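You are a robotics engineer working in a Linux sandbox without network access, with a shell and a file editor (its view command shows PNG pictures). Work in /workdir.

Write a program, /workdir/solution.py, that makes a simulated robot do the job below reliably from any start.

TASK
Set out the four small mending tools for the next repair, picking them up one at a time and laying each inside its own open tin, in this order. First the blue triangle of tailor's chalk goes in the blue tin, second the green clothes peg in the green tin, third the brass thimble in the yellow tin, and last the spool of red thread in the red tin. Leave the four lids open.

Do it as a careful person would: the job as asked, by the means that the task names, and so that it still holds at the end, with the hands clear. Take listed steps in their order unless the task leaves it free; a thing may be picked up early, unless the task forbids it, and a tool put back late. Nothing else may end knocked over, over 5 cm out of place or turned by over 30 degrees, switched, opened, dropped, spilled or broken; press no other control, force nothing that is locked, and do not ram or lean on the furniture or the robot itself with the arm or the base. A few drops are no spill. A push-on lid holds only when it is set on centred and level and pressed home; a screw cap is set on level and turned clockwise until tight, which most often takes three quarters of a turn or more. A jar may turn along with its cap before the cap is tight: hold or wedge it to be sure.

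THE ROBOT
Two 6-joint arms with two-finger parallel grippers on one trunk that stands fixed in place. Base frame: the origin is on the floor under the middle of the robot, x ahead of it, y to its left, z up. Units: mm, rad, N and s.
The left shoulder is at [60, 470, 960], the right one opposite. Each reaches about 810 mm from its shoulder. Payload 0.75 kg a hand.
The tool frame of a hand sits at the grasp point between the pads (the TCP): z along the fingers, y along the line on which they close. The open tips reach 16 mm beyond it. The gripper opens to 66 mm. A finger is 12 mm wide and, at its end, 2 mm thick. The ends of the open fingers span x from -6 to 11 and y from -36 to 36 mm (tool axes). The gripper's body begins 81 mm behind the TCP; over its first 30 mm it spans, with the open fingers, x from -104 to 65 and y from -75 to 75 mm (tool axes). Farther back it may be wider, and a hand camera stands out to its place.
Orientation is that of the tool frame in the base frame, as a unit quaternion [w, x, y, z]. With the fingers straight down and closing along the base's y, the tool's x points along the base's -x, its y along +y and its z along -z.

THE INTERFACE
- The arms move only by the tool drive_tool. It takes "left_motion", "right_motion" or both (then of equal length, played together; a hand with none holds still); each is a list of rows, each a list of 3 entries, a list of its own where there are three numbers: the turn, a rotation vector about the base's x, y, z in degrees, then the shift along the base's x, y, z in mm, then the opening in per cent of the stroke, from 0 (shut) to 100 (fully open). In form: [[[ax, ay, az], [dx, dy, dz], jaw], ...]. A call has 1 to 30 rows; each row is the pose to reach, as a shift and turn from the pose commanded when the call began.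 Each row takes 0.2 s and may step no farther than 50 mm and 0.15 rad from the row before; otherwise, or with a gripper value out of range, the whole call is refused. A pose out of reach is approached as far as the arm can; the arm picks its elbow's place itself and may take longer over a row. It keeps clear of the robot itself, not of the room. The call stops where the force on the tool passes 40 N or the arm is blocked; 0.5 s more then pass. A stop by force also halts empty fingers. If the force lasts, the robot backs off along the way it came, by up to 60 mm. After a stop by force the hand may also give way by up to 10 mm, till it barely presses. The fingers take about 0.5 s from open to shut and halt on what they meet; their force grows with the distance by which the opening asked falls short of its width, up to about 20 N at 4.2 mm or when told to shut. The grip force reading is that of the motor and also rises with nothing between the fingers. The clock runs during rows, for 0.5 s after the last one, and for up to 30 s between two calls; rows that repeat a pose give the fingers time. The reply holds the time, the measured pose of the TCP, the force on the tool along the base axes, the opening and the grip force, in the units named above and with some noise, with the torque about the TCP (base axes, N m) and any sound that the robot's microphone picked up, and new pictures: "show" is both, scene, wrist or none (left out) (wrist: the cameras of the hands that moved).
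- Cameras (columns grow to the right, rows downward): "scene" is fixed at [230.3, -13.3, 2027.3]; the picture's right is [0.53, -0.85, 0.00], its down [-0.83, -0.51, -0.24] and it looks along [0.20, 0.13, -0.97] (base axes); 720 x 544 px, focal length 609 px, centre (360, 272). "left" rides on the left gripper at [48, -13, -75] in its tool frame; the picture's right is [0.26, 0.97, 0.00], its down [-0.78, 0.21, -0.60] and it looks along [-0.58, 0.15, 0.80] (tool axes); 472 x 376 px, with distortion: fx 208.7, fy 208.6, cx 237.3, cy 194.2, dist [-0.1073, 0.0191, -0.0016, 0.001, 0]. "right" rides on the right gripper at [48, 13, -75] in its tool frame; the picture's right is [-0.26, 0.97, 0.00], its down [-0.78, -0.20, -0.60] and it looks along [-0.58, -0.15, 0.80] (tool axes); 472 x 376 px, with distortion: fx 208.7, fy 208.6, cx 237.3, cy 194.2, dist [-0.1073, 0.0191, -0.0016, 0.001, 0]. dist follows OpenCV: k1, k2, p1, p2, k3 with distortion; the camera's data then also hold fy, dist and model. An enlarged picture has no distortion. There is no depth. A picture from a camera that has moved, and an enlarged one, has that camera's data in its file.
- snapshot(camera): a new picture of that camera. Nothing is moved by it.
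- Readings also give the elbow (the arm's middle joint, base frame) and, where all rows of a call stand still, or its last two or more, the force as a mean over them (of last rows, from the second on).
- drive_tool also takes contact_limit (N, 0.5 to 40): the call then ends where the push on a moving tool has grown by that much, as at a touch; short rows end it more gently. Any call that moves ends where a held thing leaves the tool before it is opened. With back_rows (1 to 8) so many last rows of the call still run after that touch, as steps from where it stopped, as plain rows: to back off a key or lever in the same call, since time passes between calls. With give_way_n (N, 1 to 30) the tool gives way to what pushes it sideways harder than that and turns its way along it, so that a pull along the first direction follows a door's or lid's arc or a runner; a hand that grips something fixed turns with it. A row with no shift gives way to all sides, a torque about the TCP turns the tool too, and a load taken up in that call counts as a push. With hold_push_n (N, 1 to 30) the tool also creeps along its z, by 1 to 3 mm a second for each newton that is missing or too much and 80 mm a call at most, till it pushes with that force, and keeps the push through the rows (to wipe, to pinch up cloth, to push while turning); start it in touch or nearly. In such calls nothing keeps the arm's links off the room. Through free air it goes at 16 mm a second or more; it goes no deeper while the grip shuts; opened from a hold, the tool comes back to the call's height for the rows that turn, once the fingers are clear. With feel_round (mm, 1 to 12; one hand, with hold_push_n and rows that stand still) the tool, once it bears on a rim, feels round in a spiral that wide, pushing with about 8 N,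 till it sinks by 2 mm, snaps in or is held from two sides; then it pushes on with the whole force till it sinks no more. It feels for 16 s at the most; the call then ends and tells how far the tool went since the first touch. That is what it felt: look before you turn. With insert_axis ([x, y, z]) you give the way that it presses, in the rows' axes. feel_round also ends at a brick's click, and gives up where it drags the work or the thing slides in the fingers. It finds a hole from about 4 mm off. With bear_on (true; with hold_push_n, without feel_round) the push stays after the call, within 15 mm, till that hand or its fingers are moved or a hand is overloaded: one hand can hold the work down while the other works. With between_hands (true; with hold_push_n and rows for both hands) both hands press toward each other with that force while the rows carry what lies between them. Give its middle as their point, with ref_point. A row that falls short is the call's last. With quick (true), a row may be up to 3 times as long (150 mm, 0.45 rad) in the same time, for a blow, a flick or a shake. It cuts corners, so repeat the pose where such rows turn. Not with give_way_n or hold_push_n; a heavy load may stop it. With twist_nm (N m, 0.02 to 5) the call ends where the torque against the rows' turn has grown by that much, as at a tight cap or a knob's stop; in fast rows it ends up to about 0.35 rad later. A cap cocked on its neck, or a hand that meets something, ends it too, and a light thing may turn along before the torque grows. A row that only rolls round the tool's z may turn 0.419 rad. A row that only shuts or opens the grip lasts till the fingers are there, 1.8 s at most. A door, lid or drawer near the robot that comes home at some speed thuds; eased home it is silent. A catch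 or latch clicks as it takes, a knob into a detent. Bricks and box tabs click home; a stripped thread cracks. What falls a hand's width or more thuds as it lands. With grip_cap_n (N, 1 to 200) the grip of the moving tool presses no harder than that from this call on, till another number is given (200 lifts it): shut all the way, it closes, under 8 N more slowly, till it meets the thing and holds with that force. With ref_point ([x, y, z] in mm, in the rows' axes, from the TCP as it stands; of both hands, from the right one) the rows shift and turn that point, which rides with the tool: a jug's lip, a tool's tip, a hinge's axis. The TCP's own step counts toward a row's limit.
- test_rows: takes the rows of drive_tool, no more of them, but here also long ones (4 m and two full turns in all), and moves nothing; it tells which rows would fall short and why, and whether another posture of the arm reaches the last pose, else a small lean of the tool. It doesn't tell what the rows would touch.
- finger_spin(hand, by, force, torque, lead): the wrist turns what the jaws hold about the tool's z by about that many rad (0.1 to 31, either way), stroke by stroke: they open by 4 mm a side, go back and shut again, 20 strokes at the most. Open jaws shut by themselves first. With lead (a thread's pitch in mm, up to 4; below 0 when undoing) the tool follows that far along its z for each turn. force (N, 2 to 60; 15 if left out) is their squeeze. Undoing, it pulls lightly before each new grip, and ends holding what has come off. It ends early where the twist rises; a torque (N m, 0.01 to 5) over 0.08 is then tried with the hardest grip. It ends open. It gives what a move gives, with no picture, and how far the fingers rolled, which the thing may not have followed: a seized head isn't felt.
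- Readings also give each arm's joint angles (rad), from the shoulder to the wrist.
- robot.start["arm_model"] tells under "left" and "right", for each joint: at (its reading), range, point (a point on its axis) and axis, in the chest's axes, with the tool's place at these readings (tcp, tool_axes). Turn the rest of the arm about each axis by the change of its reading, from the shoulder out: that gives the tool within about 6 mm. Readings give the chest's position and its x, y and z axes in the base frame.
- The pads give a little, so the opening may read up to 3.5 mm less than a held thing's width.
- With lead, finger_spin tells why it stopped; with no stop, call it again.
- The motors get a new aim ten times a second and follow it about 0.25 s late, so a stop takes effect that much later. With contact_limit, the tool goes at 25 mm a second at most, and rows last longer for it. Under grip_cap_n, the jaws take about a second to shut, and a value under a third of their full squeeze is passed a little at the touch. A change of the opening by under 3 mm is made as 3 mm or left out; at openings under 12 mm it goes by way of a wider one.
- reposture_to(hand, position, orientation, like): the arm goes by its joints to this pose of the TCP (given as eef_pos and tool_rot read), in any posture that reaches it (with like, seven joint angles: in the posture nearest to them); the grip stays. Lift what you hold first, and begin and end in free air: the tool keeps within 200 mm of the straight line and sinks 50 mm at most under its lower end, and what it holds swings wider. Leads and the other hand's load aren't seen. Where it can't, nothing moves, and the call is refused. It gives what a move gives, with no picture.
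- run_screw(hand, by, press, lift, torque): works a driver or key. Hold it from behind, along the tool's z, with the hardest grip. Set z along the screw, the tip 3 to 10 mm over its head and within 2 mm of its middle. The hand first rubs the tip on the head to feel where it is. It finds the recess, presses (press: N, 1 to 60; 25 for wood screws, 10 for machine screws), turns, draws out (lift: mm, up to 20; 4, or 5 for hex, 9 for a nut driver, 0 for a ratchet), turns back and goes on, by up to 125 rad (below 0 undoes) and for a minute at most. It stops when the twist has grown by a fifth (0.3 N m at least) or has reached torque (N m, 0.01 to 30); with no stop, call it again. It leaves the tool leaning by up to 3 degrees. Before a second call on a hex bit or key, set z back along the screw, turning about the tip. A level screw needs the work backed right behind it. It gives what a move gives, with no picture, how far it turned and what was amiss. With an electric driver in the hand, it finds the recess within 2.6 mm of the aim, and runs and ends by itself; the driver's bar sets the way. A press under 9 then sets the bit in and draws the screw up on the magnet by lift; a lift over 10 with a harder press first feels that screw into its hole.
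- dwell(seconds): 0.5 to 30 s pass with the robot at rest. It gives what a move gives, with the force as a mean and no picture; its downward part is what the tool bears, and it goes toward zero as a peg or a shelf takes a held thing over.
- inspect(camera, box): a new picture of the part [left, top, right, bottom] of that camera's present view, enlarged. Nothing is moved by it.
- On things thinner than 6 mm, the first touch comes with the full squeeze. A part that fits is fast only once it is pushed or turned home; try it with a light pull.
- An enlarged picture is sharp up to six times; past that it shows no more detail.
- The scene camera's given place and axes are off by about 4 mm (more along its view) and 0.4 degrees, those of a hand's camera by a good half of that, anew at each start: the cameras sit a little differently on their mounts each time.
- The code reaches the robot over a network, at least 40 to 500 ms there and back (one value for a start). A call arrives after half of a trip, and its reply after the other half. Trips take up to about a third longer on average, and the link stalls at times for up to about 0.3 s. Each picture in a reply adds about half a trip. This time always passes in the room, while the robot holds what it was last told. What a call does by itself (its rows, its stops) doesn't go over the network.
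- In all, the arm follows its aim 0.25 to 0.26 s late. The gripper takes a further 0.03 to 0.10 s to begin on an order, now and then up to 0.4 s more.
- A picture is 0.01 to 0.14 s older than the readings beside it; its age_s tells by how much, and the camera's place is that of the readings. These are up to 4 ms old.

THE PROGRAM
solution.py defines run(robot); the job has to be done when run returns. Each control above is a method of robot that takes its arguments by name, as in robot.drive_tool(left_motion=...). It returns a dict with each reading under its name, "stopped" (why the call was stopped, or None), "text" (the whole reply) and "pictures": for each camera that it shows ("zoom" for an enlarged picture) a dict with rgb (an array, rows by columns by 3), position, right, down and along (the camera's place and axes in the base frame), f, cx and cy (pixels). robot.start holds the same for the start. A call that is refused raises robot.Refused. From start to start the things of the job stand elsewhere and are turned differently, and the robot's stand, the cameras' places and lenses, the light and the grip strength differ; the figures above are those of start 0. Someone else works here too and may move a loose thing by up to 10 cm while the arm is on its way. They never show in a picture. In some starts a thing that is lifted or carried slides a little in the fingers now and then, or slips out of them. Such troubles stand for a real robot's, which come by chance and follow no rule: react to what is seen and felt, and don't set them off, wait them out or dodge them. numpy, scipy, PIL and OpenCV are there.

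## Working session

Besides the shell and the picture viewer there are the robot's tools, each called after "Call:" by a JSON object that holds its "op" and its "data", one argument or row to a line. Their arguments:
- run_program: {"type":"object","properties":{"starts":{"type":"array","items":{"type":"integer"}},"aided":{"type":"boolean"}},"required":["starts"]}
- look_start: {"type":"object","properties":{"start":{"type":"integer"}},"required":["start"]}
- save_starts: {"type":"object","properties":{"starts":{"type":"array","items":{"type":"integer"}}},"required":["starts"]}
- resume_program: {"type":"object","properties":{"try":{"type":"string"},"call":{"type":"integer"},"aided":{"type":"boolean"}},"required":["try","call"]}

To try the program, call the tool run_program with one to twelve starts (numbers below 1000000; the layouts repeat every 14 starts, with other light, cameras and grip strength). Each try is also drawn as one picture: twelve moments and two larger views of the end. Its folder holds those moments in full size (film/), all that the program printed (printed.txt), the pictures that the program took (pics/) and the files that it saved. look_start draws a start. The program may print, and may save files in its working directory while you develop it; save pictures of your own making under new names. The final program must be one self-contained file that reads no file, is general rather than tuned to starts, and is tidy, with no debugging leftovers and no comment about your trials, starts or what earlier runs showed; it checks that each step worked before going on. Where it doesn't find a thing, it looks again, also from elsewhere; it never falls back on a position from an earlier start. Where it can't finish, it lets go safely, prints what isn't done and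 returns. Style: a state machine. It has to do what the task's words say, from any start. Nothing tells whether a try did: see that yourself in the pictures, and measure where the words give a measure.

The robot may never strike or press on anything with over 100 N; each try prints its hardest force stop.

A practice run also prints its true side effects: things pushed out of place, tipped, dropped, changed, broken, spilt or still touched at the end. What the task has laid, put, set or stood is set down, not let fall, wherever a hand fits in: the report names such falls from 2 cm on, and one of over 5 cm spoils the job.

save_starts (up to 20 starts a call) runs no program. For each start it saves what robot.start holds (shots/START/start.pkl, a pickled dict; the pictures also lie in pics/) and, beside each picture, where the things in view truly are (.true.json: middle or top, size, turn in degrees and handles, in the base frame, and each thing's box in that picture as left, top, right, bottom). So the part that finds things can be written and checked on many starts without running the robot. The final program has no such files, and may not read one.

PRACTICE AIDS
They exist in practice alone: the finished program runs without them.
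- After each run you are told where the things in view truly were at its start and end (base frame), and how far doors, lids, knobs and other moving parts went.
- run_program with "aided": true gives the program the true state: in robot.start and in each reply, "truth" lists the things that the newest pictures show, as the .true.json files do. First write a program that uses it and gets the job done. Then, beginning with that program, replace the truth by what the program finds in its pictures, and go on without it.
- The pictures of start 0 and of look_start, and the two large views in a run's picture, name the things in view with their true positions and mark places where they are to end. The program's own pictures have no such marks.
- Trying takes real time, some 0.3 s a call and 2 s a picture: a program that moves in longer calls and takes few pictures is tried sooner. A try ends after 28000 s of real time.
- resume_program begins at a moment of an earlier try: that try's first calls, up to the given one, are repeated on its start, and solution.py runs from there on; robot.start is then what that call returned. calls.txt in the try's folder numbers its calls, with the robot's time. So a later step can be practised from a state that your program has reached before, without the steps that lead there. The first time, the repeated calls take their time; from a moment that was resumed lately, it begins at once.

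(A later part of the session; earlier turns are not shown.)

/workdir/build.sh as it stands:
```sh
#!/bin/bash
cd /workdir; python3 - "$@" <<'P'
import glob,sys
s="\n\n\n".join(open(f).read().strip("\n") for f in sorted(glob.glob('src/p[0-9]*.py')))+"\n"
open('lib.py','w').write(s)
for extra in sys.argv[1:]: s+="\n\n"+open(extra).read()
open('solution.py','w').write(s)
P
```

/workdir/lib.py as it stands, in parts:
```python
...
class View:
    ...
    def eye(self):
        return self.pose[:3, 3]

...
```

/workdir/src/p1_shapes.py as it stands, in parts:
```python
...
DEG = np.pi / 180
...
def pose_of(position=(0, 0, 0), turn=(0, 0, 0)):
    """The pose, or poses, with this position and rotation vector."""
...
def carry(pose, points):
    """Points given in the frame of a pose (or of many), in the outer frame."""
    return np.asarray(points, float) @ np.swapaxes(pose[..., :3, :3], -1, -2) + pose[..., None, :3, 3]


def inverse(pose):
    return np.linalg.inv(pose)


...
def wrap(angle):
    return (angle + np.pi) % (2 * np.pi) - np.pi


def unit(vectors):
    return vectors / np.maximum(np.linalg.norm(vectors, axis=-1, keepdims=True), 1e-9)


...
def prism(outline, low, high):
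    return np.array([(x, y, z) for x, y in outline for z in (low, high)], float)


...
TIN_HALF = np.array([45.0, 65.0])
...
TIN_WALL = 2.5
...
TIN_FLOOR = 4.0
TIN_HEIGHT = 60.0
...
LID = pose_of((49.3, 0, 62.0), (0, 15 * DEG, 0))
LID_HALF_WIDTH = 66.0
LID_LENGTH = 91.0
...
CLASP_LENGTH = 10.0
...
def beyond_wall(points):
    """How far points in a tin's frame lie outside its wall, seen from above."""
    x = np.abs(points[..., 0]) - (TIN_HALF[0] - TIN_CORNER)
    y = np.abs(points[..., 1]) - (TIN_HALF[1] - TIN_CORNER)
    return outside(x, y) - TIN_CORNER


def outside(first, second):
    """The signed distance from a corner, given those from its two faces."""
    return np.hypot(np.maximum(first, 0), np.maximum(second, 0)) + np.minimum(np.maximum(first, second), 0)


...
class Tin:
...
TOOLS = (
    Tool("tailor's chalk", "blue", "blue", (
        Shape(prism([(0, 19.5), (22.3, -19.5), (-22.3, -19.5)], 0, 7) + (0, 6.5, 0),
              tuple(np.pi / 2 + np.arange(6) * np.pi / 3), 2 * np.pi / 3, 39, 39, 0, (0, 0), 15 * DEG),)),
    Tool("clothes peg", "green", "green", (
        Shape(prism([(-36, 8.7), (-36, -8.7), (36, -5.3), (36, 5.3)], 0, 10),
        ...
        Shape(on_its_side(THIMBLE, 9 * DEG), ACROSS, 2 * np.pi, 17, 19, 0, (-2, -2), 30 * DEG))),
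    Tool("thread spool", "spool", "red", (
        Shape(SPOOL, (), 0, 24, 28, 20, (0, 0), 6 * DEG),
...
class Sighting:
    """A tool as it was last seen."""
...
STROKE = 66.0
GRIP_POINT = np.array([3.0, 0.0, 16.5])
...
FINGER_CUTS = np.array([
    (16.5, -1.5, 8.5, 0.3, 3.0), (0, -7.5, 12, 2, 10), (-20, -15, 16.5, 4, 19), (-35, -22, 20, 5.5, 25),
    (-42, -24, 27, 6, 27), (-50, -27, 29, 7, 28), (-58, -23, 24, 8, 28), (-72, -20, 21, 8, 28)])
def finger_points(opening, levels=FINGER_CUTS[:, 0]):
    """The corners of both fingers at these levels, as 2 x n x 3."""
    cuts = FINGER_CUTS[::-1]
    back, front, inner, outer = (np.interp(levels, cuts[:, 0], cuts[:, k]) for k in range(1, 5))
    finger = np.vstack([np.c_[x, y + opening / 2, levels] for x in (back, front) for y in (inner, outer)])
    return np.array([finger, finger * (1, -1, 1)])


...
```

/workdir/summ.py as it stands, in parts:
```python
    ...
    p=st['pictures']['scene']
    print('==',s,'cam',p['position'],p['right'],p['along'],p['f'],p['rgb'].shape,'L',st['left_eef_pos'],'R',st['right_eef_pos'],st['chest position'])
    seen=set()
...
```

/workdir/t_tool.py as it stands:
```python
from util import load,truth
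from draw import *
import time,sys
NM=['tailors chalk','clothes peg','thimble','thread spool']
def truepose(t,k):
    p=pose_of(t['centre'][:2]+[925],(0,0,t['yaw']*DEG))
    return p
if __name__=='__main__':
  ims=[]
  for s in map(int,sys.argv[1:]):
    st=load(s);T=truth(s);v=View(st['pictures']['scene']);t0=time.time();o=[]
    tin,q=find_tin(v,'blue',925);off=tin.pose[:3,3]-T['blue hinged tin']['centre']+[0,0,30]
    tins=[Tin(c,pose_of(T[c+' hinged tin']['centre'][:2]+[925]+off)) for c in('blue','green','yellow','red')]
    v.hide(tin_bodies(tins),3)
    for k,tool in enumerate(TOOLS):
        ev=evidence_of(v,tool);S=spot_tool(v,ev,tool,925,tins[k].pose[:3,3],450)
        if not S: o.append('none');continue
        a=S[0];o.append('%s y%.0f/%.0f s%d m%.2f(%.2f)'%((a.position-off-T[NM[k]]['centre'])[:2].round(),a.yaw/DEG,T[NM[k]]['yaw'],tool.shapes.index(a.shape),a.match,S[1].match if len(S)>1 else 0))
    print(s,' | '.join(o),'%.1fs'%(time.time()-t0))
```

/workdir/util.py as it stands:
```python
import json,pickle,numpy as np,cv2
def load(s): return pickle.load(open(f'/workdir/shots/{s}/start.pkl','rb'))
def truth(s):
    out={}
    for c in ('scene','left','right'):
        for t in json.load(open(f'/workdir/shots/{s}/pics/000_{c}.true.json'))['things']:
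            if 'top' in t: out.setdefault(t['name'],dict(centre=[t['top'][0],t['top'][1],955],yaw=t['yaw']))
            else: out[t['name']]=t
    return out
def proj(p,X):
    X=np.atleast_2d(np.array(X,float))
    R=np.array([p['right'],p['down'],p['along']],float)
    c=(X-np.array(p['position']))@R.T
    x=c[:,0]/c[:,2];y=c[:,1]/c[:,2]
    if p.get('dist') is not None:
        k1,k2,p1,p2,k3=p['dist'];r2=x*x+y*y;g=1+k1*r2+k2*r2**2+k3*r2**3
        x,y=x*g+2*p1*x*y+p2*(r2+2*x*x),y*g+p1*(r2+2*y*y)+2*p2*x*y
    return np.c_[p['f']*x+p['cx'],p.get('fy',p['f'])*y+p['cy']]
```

```bash
cd /workdir
python3 - <<'E'
s=open('src/p1_shapes.py').read()
s=s.replace("prism([(0, 19.5), (22.3, -19.5), (-22.3, -19.5)], 0, 7) + (0, 6.5, 0)","prism([(0, 26), (22.5, -13), (-22.5, -13)], 0, 7)")
open('src/p1_shapes.py','w').write(s)
E
cat > src/p4_plan.py <<'E'
# ---------------------------------------------------------------- planning
# A stance is six numbers: the place of the grip point, the yaw of the hand, and
# its lean as a rotation vector about x and y.

FINGERS_DOWN = pose_of(turn=(0, np.pi, 0)) @ pose_of(-GRIP_POINT)
RELEASE_GAP = 9.0       # by which the jaws open to let go
APPROACH_GAP = 22.0     # by which they are wider than what they come down round
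CARRY_GAP = 16.0        # between a carried tool and the tins' rims


def hand_pose(stance):
    """The pose of the tool frame at a stance, or at many."""
    stance = np.asarray(stance, float)
    zero = np.zeros(stance.shape[:-1])
    return (pose_of(stance[..., :3], np.stack([stance[..., 4], stance[..., 5], zero], axis=-1))
            @ pose_of(turn=np.stack([zero, zero, stance[..., 3]], axis=-1)) @ FINGERS_DOWN)


def stance_of(pose):
    pose = pose @ inverse(FINGERS_DOWN)
    up = pose[:3, 2]
    lean = unit(np.cross((0, 0, 1), up)) * np.arccos(np.clip(up[2], -1, 1))
    upright = pose_of(turn=-lean) @ pose
    return np.r_[pose[:3, 3], np.arctan2(upright[1, 0], upright[0, 0]), lean[:2]]


def raised(stance, height):
    return stance + np.array([0, 0, height, 0, 0, 0])


def body_spheres(camera_y):
    """The gripper behind its fingers as spheres (x, y, z, radius): rail, camera, bracket, wrist."""
    rail = [(x, y, -76, 4) for x in (-16, 16) for y in np.linspace(-71, 71, 11)]
    rail += [(x, y, -93, 4) for x in (-16, 16) for y in (-71, 71)] + [(x, 0, -93, 5) for x in (-30, 30)]
    bracket = [(x, y, z, 6) for y in (-18, 0, 18) for x, z in ((-102, -101), (-110, -115), (-84, -110), (-75, -131))]
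    wrist = [(0, 0, z, 36) for z in (-125, -160, -200)]
    return np.array(rail + bracket + wrist + [(54, camera_y * 1.15, -81, 13), (34, camera_y / 2, -86, 6)], float)


class Limb:
    """What an arm can reach, and by how much its hand is off from where it is read."""

    def __init__(self, start, side):
        model = start["arm_model"][side]
        points = np.array(model["point"], float) + start["chest position"]
        self.shoulder, elbow, wrist = points[1], points[3], points[5]
        self.upper = np.linalg.norm(elbow - self.shoulder)
        self.fore = np.linalg.norm(wrist - elbow)
        self.hand = np.linalg.norm(np.subtract(model["tcp"], model["point"][5]))
        self.twist_limit = np.abs(model["range"][6]).min()
        self.outward = np.sign(self.shoulder[1])
        self.spheres = body_spheres(-13 * self.outward)
        self.error = np.zeros(6)

    def corrected(self, pose, sign=1):
        """The true pose for one that is read; with sign -1 the other way round."""
        grip = carry(pose, [GRIP_POINT])[..., 0, :]
        return pose_of(grip + sign * self.error[:3], sign * self.error[3:]) @ pose_of(-grip) @ pose

    def posture(self, pose):
        """For a pose as it is read: the wrist's distance and bearing, its bend and its twist."""
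        finger, jaw = pose[..., :3, 2], pose[..., :3, 1]
        wrist = pose[..., :3, 3] - self.hand * finger - self.shoulder
        distance = np.linalg.norm(wrist, axis=-1)
        bearing = np.arctan2(wrist[..., 1], wrist[..., 0])
        cosine = (distance ** 2 + self.fore ** 2 - self.upper ** 2) / (2 * distance * self.fore)
        rise = np.arcsin(wrist[..., 2] / distance) - np.arccos(np.clip(cosine, -1, 1))
        forearm = np.stack([np.cos(rise) * np.cos(bearing), np.cos(rise) * np.sin(bearing), np.sin(rise)], -1)
        hinge = np.cross(forearm, finger)
        twist = np.arctan2(-(np.cross(hinge, jaw) * finger).sum(-1), (hinge * jaw).sum(-1))
        return distance, bearing, np.arccos(np.clip((forearm * finger).sum(-1), -1, 1)), twist

    def unwound(self, stance):
        """The stance with the yaw that the wrist has to take to it, so that ways keep off its stop."""
        _, bearing, _, twist = self.posture(self.corrected(hand_pose(stance), -1))
        stance = np.array(stance, float)
        stance[3] = bearing + twist + wrap(stance[3] - bearing - twist)
        return stance

    def strain(self, pose):
        """A cost that grows as a true pose nears the arm's limits."""
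        distance, _, bend, twist = self.posture(self.corrected(pose, -1))
        bend_limit = np.where(np.abs(twist) > 2, 1.75, 2.05)
        return (over(distance, self.upper + self.fore - 26, 4) + over(np.abs(twist), self.twist_limit - 0.3, 0.05)
                + over(bend, bend_limit, 0.04))


def over(value, limit, scale):
    return (np.maximum(value - limit, 0) / scale) ** 2


class Room:
    """What the hand has to keep clear of. Its fingers may enter the tin named as open."""

    def __init__(self, level, tins, things=(), opened=None):
        self.level, self.opened = level, opened
        self.boxes = [(tin.pose @ LID, (0, -LID_HALF_WIDTH, -10), (25, LID_HALF_WIDTH, LID_LENGTH + CLASP_LENGTH / 2))
                      for tin in tins]
        self.boxes += [(tin.pose, (*-TIN_HALF, -100), (*TIN_HALF, TIN_HEIGHT)) for tin in tins if tin is not opened]
        self.boxes += [(thing.pose, thing.shape.points.min(axis=0) - (0, 0, 100), thing.shape.points.max(axis=0))
                       for thing in things]

    def distances(self, points, entering):
        """Of points in the base frame from the nearest obstacle; the first so many may enter."""
        flat = points.reshape(-1, 3).astype(np.float32)
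        low, high = flat.min(axis=0) - 25, flat.max(axis=0) + 25
        nearest = np.full(len(flat), 40, np.float32)
        for pose, first, last in self.boxes:
            middle, half = np.add(first, last) / 2, np.subtract(last, first) / 2
            centre, extent = carry(pose, [middle])[0], np.abs(pose[:3, :3]) @ half
            if (centre + extent > low).all() and (centre - extent < high).all():
                x, y, z = (np.abs(pose[:3, :3].T.astype(np.float32) @ (flat - centre.astype(np.float32)).T)
                           - half.astype(np.float32)[:, None])
                nearest = np.minimum(nearest, outside(outside(x, y), z))
        nearest = nearest.reshape(points.shape[:-1])
        height = points[..., 2] - self.level
        nearest[..., entering:] = np.minimum(nearest[..., entering:], height[..., entering:] - 10)
        if self.opened is not None:
            wall = beyond_wall((points - self.opened.pose[:3, 3]) @ self.opened.pose[:3, :3])
            wall[..., :entering] = -wall[..., :entering] - TIN_WALL
            nearest = np.minimum(nearest, outside(wall, height - TIN_HEIGHT))
        return nearest

    def gaps(self, limb, pose, opening, load=None):
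        """The least gaps of the two fingers, of the rest of the gripper and of its load (tool frame)."""
        fingers = finger_hull(round(opening))
        parts = [carry(pose, fingers[0]), carry(pose, fingers[1])]
        if load is not None:
            parts.append(carry(pose, load))
        parts.append(carry(pose, limb.spheres[:, :3]))
        starts = np.cumsum([0] + [part.shape[-2] for part in parts[:-1]])
        distances = self.distances(np.concatenate(parts, axis=-2), starts[-1])
        distances[..., starts[-1]:] -= limb.spheres[:, 3]
        return np.minimum.reduceat(distances, starts, axis=-1)

    def cost(self, limb, pose, opening, load=None):
        gaps = self.gaps(limb, pose, opening, load)
        return 50 * np.exp(np.minimum(-gaps / 4, 12)).sum(axis=-1) + limb.strain(pose)


@lru_cache(maxsize=None)
def finger_hull(opening):
    """Points on the outer edges of both fingers, with the inner corners of their thick part."""
    levels = np.r_[16.5, 8, 0, np.arange(-8, -60, -6), -66]
    points = finger_points(opening, levels).reshape(2, 4, len(levels), 3)
    return np.concatenate([points[:, 1], points[:, 3], points[:, 0, 5:11:2], points[:, 2, 5:11:2]], axis=1)


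def optimise(cost, start, spread, rounds=30, count=90):
    """The numbers near start with the least cost, by sampling, and that cost."""
    random = np.random.default_rng(0)
    start, spread = np.asarray(start, float), np.asarray(spread, float)
    best = mean = np.zeros(len(start))
    covariance = np.eye(len(start))
    for _ in range(rounds):
        guesses = np.vstack([best, random.multivariate_normal(mean, covariance, count)])
        costs = cost(start + guesses * spread)
        elite = guesses[np.argsort(costs)[:count // 6]]
        covariance = 0.6 * covariance + 0.4 * (elite - mean).T @ (elite - mean) / len(elite)
        best, mean = elite[0], elite.mean(axis=0)
    return start + best * spread, costs.min()


def grasp_stance(seen, heading, pitch, offset):
    """The stance, or stances, in which the jaws close on a tool across this heading of its own."""
    heading, pitch, offset = np.broadcast_arrays(heading, pitch, offset)
    across = np.stack([np.cos(heading), np.sin(heading)], axis=-1)
    reach = across @ seen.shape.points[:, :2].T
    middle = across * (reach.max(axis=-1) + reach.min(axis=-1))[..., None] / 2
    height = np.maximum(seen.shape.grip_height, 5 * np.abs(np.sin(pitch)))
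    place = np.stack([middle[..., 0] + offset, middle[..., 1], height], axis=-1)
    jaw = heading + seen.yaw
    angles = np.stack([jaw - np.pi / 2, pitch * np.cos(jaw), pitch * np.sin(jaw)], axis=-1)
    return np.concatenate([place @ seen.pose[:3, :3].T + seen.position, angles], axis=-1)


def lowest(pose, opening, load):
    """The height of what is lowest, be it the load or a fingertip."""
    tips = carry(pose, finger_points(opening, FINGER_CUTS[:1, 0]).reshape(-1, 3))[..., 2].min(axis=-1)
    return tips if load is None else np.minimum(tips, carry(pose, load)[..., 2].min(axis=-1))


def set_down_stance(tin, shape, held, numbers):
    """The stance for x, y, drop, yaw and lean, where a load with no drop just meets the tin's floor."""
    stance = np.array(numbers, float)
    drop = np.maximum(stance[..., 2], 0)
    stance[..., 2] = 0
    stance[..., 2] = (tin.pose[2, 3] + TIN_FLOOR + drop
                      - lowest(hand_pose(stance), shape.width, carry(held, shape.points)))
    return stance


def set_down_cost(limb, room, shape, held, numbers):
    """How poor a way to set down this is; held is the tool's pose in the tool frame."""
    tin, load = room.opened, carry(held, shape.points)
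    stance = set_down_stance(tin, shape, held, numbers)
    pose, opening = hand_pose(stance), shape.span + RELEASE_GAP
    resting = pose @ held
    fall = carry(resting, [shape.points.mean(axis=0)])[..., 0, 2] - shape.points[:, 2].mean() - room.level - TIN_FLOOR
    tilt = np.arccos(np.clip(resting[..., 2, 2], -1, 1))
    return (room.cost(limb, pose, opening, load) + 0.3 * limb.strain(hand_pose(raised(stance, 25)))
            + fall + over(fall, 12, 2) + over(tilt, 0, 10 * DEG) + over(tilt, shape.steady_tilt, 3 * DEG)
            + over(-numbers[..., 2], 0, 5))


def set_down_start(limb, tin):
    """A first guess for setting down, with the long bracket away from the lid, and its spread."""
    away = -tin.pose[:3, 0]
    yaw = np.arctan2(away[1], away[0]) + limb.outward * 8 * DEG
    return (np.r_[tin.pose[:2, 3], 0, yaw, np.cross((0, 0, 1), away)[:2] * 15 * DEG],
            np.array([8, 8, 5, 10 * DEG, 8 * DEG, 8 * DEG]))


@dataclass
class Plan:
    heading: float
    pitch: float
    offset: float
    opening: float
    set_down: np.ndarray
    cost: float

    def stance(self, seen):
        return grasp_stance(seen, self.heading, self.pitch, self.offset)


def plan_grasp(limb, seen, round_tool, round_tin):
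    """The grasp that is best both where the tool lies and for setting it down in its tin."""
    shape = seen.shape
    headings = shape.headings or tuple(np.arange(4) * np.pi / 2)
    start, spread = set_down_start(limb, round_tin.opened)

    def taking(numbers, opening):
        stance = grasp_stance(seen, numbers[:, 0], numbers[:, 1], numbers[:, 2])
        return stance, (round_tool.cost(limb, hand_pose(stance), opening)
                        + limb.strain(hand_pose(raised(stance, shape.height + 15 - shape.grip_height)))
                        + over(np.abs(numbers[:, 1]), 15 * DEG, 8 * DEG) + over(np.abs(numbers[:, 1]), 33 * DEG, DEG)
                        + over(np.abs(numbers[:, 2] - np.mean(shape.grip_range)), np.ptp(shape.grip_range) / 2, 0.5))

    def both(numbers, opening):
        stance, cost = taking(numbers, opening)
        held = inverse(hand_pose(stance)) @ seen.pose
        return cost + set_down_cost(limb, round_tin, shape, held, numbers[:, 3:])

    choices = []
    for heading in headings:
        for gap, toll in ((APPROACH_GAP, 0), (APPROACH_GAP / 2, 6)):
            opening = min(shape.span + gap, STROKE)
            first = [heading, 15 * DEG, np.mean(shape.grip_range)]
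            freedom = [0 if shape.headings else 25 * DEG, 10 * DEG, np.ptp(shape.grip_range) / 2]
            first, cost = optimise(lambda numbers: taking(numbers, opening)[1]
                                   + over(-numbers[:, 1], -15 * DEG, 6 * DEG), first, freedom, 8, 36)
            choices.append((cost + toll, toll, opening, first, freedom))
    plans = []
    for _, toll, opening, first, freedom in sorted(choices, key=lambda choice: choice[0])[:3]:
        numbers, cost = optimise(lambda numbers: both(numbers, opening), np.r_[first, start],
                                 np.r_[freedom, spread], 40)
        plans.append(Plan(*numbers[:3], opening, numbers[3:], cost + toll))
    return min(plans, key=lambda plan: plan.cost)


def climb(limb, room, stance, opening, load, straight=0.0):
    """Stances that lead up from this one till all is above the rims; the first stretch is straight."""
    stances = [stance] + [raised(stance, straight)] * (straight > 0)
    top = room.level + TIN_HEIGHT + CARRY_GAP
    scales = np.array([3, 3, 1, 4 * DEG, 2.5 * DEG, 2.5 * DEG])
    while (missing := top - lowest(hand_pose(stances[-1]), opening, load)) > 1:
        above = raised(stances[-1], missing / np.ceil(missing / 16))

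        def cost(guesses):
            return room.cost(limb, hand_pose(guesses), opening, load) + (((guesses - above) / scales) ** 2).sum(-1) / 2

        stances.append(optimise(cost, above, scales * (1, 1, 0, 1, 1, 1), 14, 48)[0])
    return stances


def route(limb, room, start, goal, opening, load=None):
    """Stances that lead from one to another above the rims: straight, or by way of a third."""
    start, goal = limb.unwound(start), limb.unwound(goal)
    share = np.linspace(0, 1, 8)[1:, None]
    scales = np.array([25, 25, 15, 25 * DEG, 10 * DEG, 10 * DEG])
    middle = (start + goal) / 2

    def cost(vias):
        vias = vias[:, None]
        way = np.concatenate([start + share * (vias - start), goal + share[:-1] * (vias - goal)], axis=1)
        return (room.cost(limb, hand_pose(way), opening, load).max(axis=1)
                + (((vias[:, 0] - middle) / scales) ** 2).sum(axis=-1))

    ends = room.cost(limb, hand_pose([start, goal]), opening, load).max()
    if cost(middle[None])[0] < ends + 2:
        return [goal]
    return [optimise(cost, middle, scales, 14, 42)[0], goal]
E
./build.sh; cat > t_plan.py <<'E'
from util import load,truth
from lib import *
import time,sys
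NM=['tailors chalk','clothes peg','thimble','thread spool']
def sighting(T,k):
    t=T[NM[k]];p=pose_of(t['centre'][:2]+[925],(0,0,t['yaw']*DEG))
    if k==0: p=p@pose_of((0,-6.5,0))
    if k==1: p=p@pose_of((0,-3,0),(0,0,np.pi))
    if k>1: p=pose_of(t['centre'][:2]+[925])
    return Sighting(TOOLS[k],TOOLS[k].shapes[0],p)
def dense(q): return np.vstack([np.linspace(a,b,8) for a,b in zip(q,q[1:])])
def f(q): return '[%.0f %.0f %.0f y%.0f l%.0f,%.0f]'%(*q[:3],*np.degrees(q[3:]))
if __name__=='__main__':
  for s in map(int,sys.argv[1:]):
    st=load(s);T=truth(s)
    tins=[Tin(c,pose_of(T[c+' hinged tin']['centre'][:2]+[925])) for c in('blue','green','yellow','red')]
    S=[sighting(T,k) for k in range(4)]
    for k,seen in enumerate(S):
        t0=time.time();tin=tins[k]
        limb=Limb(st,'left' if tin.pose[1,3]>=0 else 'right')
        A=Room(925,tins,S[k+1:]);B=Room(925,tins,S[k+1:],tin)
        p=plan_grasp(limb,seen,A,B);g=p.stance(seen);held=inverse(hand_pose(g))@seen.pose;ld=carry(held,seen.shape.points)
        d=set_down_stance(tin,seen.shape,held,p.set_down);o=seen.shape.span+RELEASE_GAP
        up=climb(limb,A,g,p.opening,ld,seen.shape.height+10-seen.shape.grip_height);dn=climb(limb,B,d,o,ld)
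        r=[limb.unwound(up[-1])]+route(limb,A,up[-1],dn[-1],seen.shape.width,ld)
        rest=hand_pose(d)@held
        def rep(room,q,o,l):
            P=hand_pose(dense(q));po=limb.posture(P);return 'gap %s D%.0f tw%.0f'%(room.gaps(limb,P,o,l).min(0).round().astype(int),po[0].max(),np.abs(po[3]).max()/DEG)
        print(s,k,'c%.0f'%p.cost,'pit%.0f off%.0f o%.0f yaw%.0f'%(p.pitch/DEG,p.offset,p.opening,wrap(g[3])/DEG),rep(A,up,p.opening,None),'|',len(r),rep(A,r,seen.shape.width,ld),'|',f(d-np.r_[tin.pose[:3,3],0,0,0]),'drop%.0f tilt%.0f'%(max(p.set_down[2],0),np.degrees(np.arccos(min(1,rest[2,2])))),rep(B,dn,o,ld),'%.1fs'%(time.time()-t0))
E
OMP_NUM_THREADS=1 python3 t_plan.py 0 1 2 3 6 9 10 12
```

```text
Traceback (most recent call last):
  File "/workdir/t_plan.py", line 24, in <module>
    up=climb(limb,A,g,p.opening,ld,seen.shape.height+10-seen.shape.grip_height);dn=climb(limb,B,d,o,ld)
  File "/workdir/lib.py", line 878, in climb
    stances = [stance] + [raised(stance, straight)] * (straight > 0)
                         ~~~~~~~~~~~~~~~~~~~~~~~~~~~^~~~~~~~~~~~~~~~
TypeError: can't multiply sequence by non-int of type 'numpy.bool'
```

```bash
cd /workdir; sed -i 's/stances = \[stance\] + \[raised(stance, straight)\] \* (straight > 0)/stances = [stance, raised(stance, straight)] if straight else [stance]/' src/p4_plan.py; ./build.sh; OMP_NUM_THREADS=1 python3 t_plan.py 0 1 2 3 6 9 10 12
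```

```text
Traceback (most recent call last):
  File "/workdir/t_plan.py", line 25, in <module>
    r=[limb.unwound(up[-1])]+route(limb,A,up[-1],dn[-1],seen.shape.width,ld)
                             ~~~~~^^^^^^^^^^^^^^^^^^^^^^^^^^^^^^^^^^^^^^^^^^
  File "/workdir/lib.py", line 905, in route
    if cost(middle[None])[0] < ends + 2:
       ~~~~^^^^^^^^^^^^^^
  File "/workdir/lib.py", line 901, in cost
    return (room.cost(limb, hand_pose(way), opening, load).max(axis=1)
                            ~~~~~~~~~^^^^^
  File "/workdir/lib.py", line 629, in hand_pose
    return (pose_of(stance[..., :3], np.stack([stance[..., 4], stance[..., 5], zero], axis=-1))
            ~~~~~~~^^^^^^^^^^^^^^^^^^^^^^^^^^^^^^^^^^^^^^^^^^^^^^^^^^^^^^^^^^^^^^^^^^^^^^^^^^^^
  File "/workdir/lib.py", line 23, in pose_of
    turn = Rotation.from_rotvec(turn).as_matrix()
           ~~~~~~~~~~~~~~~~~~~~^^^^^^
  File "scipy/spatial/transform/_rotation.pyx", line 1280, in scipy.spatial.transform._rotation.Rotation.from_rotvec
ValueError: Expected `rot_vec` to have shape (3,) or (N, 3), got (1, 13, 3)
```

```bash
cd /workdir && ls -la . src runs 2>/dev/null | head -80 && cat build.sh
```

```text
.:
total 168
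drwxr-xr-x  8 agent agent  4096 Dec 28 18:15 .
drwxr-xr-x 22 root  root   4096 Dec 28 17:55 ..
-rwxr-xr-x  1 agent agent   275 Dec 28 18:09 build.sh
-rw-r--r--  1 agent agent   717 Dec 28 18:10 draw.py
-rw-r--r--  1 agent agent  1303 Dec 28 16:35 exphead.py
-rw-r--r--  1 agent agent  3096 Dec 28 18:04 fing.py
-rw-r--r--  1 agent agent  2921 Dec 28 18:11 fitmodel.py
-rw-r--r--  1 agent agent 43389 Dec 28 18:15 lib.py
drwxr-xr-x  2 agent agent  4096 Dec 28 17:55 pics
-rw-r--r--  1 agent agent  1315 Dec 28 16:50 rect.py
drwxr-xr-x  6 agent agent  4096 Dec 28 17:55 runs
drwxr-xr-x 42 agent agent  4096 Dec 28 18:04 shots
-rw-r--r--  1 agent agent 43389 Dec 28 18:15 solution.py
drwxr-xr-x  2 agent agent  4096 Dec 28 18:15 src
drwxr-xr-x  3 agent agent  4096 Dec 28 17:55 start0
-rw-r--r--  1 agent agent   634 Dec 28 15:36 summ.py
-rw-r--r--  1 agent agent  1936 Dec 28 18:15 t_plan.py
-rw-r--r--  1 agent agent   482 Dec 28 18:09 t_tin.py
-rw-r--r--  1 agent agent  1001 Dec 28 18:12 t_tool.py
-rw-r--r--  1 agent agent   844 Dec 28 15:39 util.py
drwxr-xr-x  2 agent agent  4096 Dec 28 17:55 v

runs:
total 24
drwxr-xr-x 6 agent agent 4096 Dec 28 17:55 .
drwxr-xr-x 8 agent agent 4096 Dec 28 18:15 ..
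drwxr-xr-x 2 agent agent 4096 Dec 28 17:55 002_start10
drwxr-xr-x 2 agent agent 4096 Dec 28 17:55 003_start0
drwxr-xr-x 2 agent agent 4096 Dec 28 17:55 004_start11
drwxr-xr-x 2 agent agent 4096 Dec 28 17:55 004_start9

src:
total 60
drwxr-xr-x 2 agent agent  4096 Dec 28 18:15 .
drwxr-xr-x 8 agent agent  4096 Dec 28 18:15 ..
-rw-r--r-- 1 agent agent  8939 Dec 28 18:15 p1_shapes.py
-rw-r--r-- 1 agent agent 13341 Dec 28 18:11 p2_vision.py
-rw-r--r-- 1 agent agent  6076 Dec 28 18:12 p3_tools.py
-rw-r--r-- 1 agent agent 15027 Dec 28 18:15 p4_plan.py
#!/bin/bash
cd /workdir; python3 - "$@" <<'P'
import glob,sys
s="\n\n\n".join(open(f).read().strip("\n") for f in sorted(glob.glob('src/p[0-9]*.py')))+"\n"
open('lib.py','w').write(s)
for extra in sys.argv[1:]: s+="\n\n"+open(extra).read()
open('solution.py','w').write(s)
P
```

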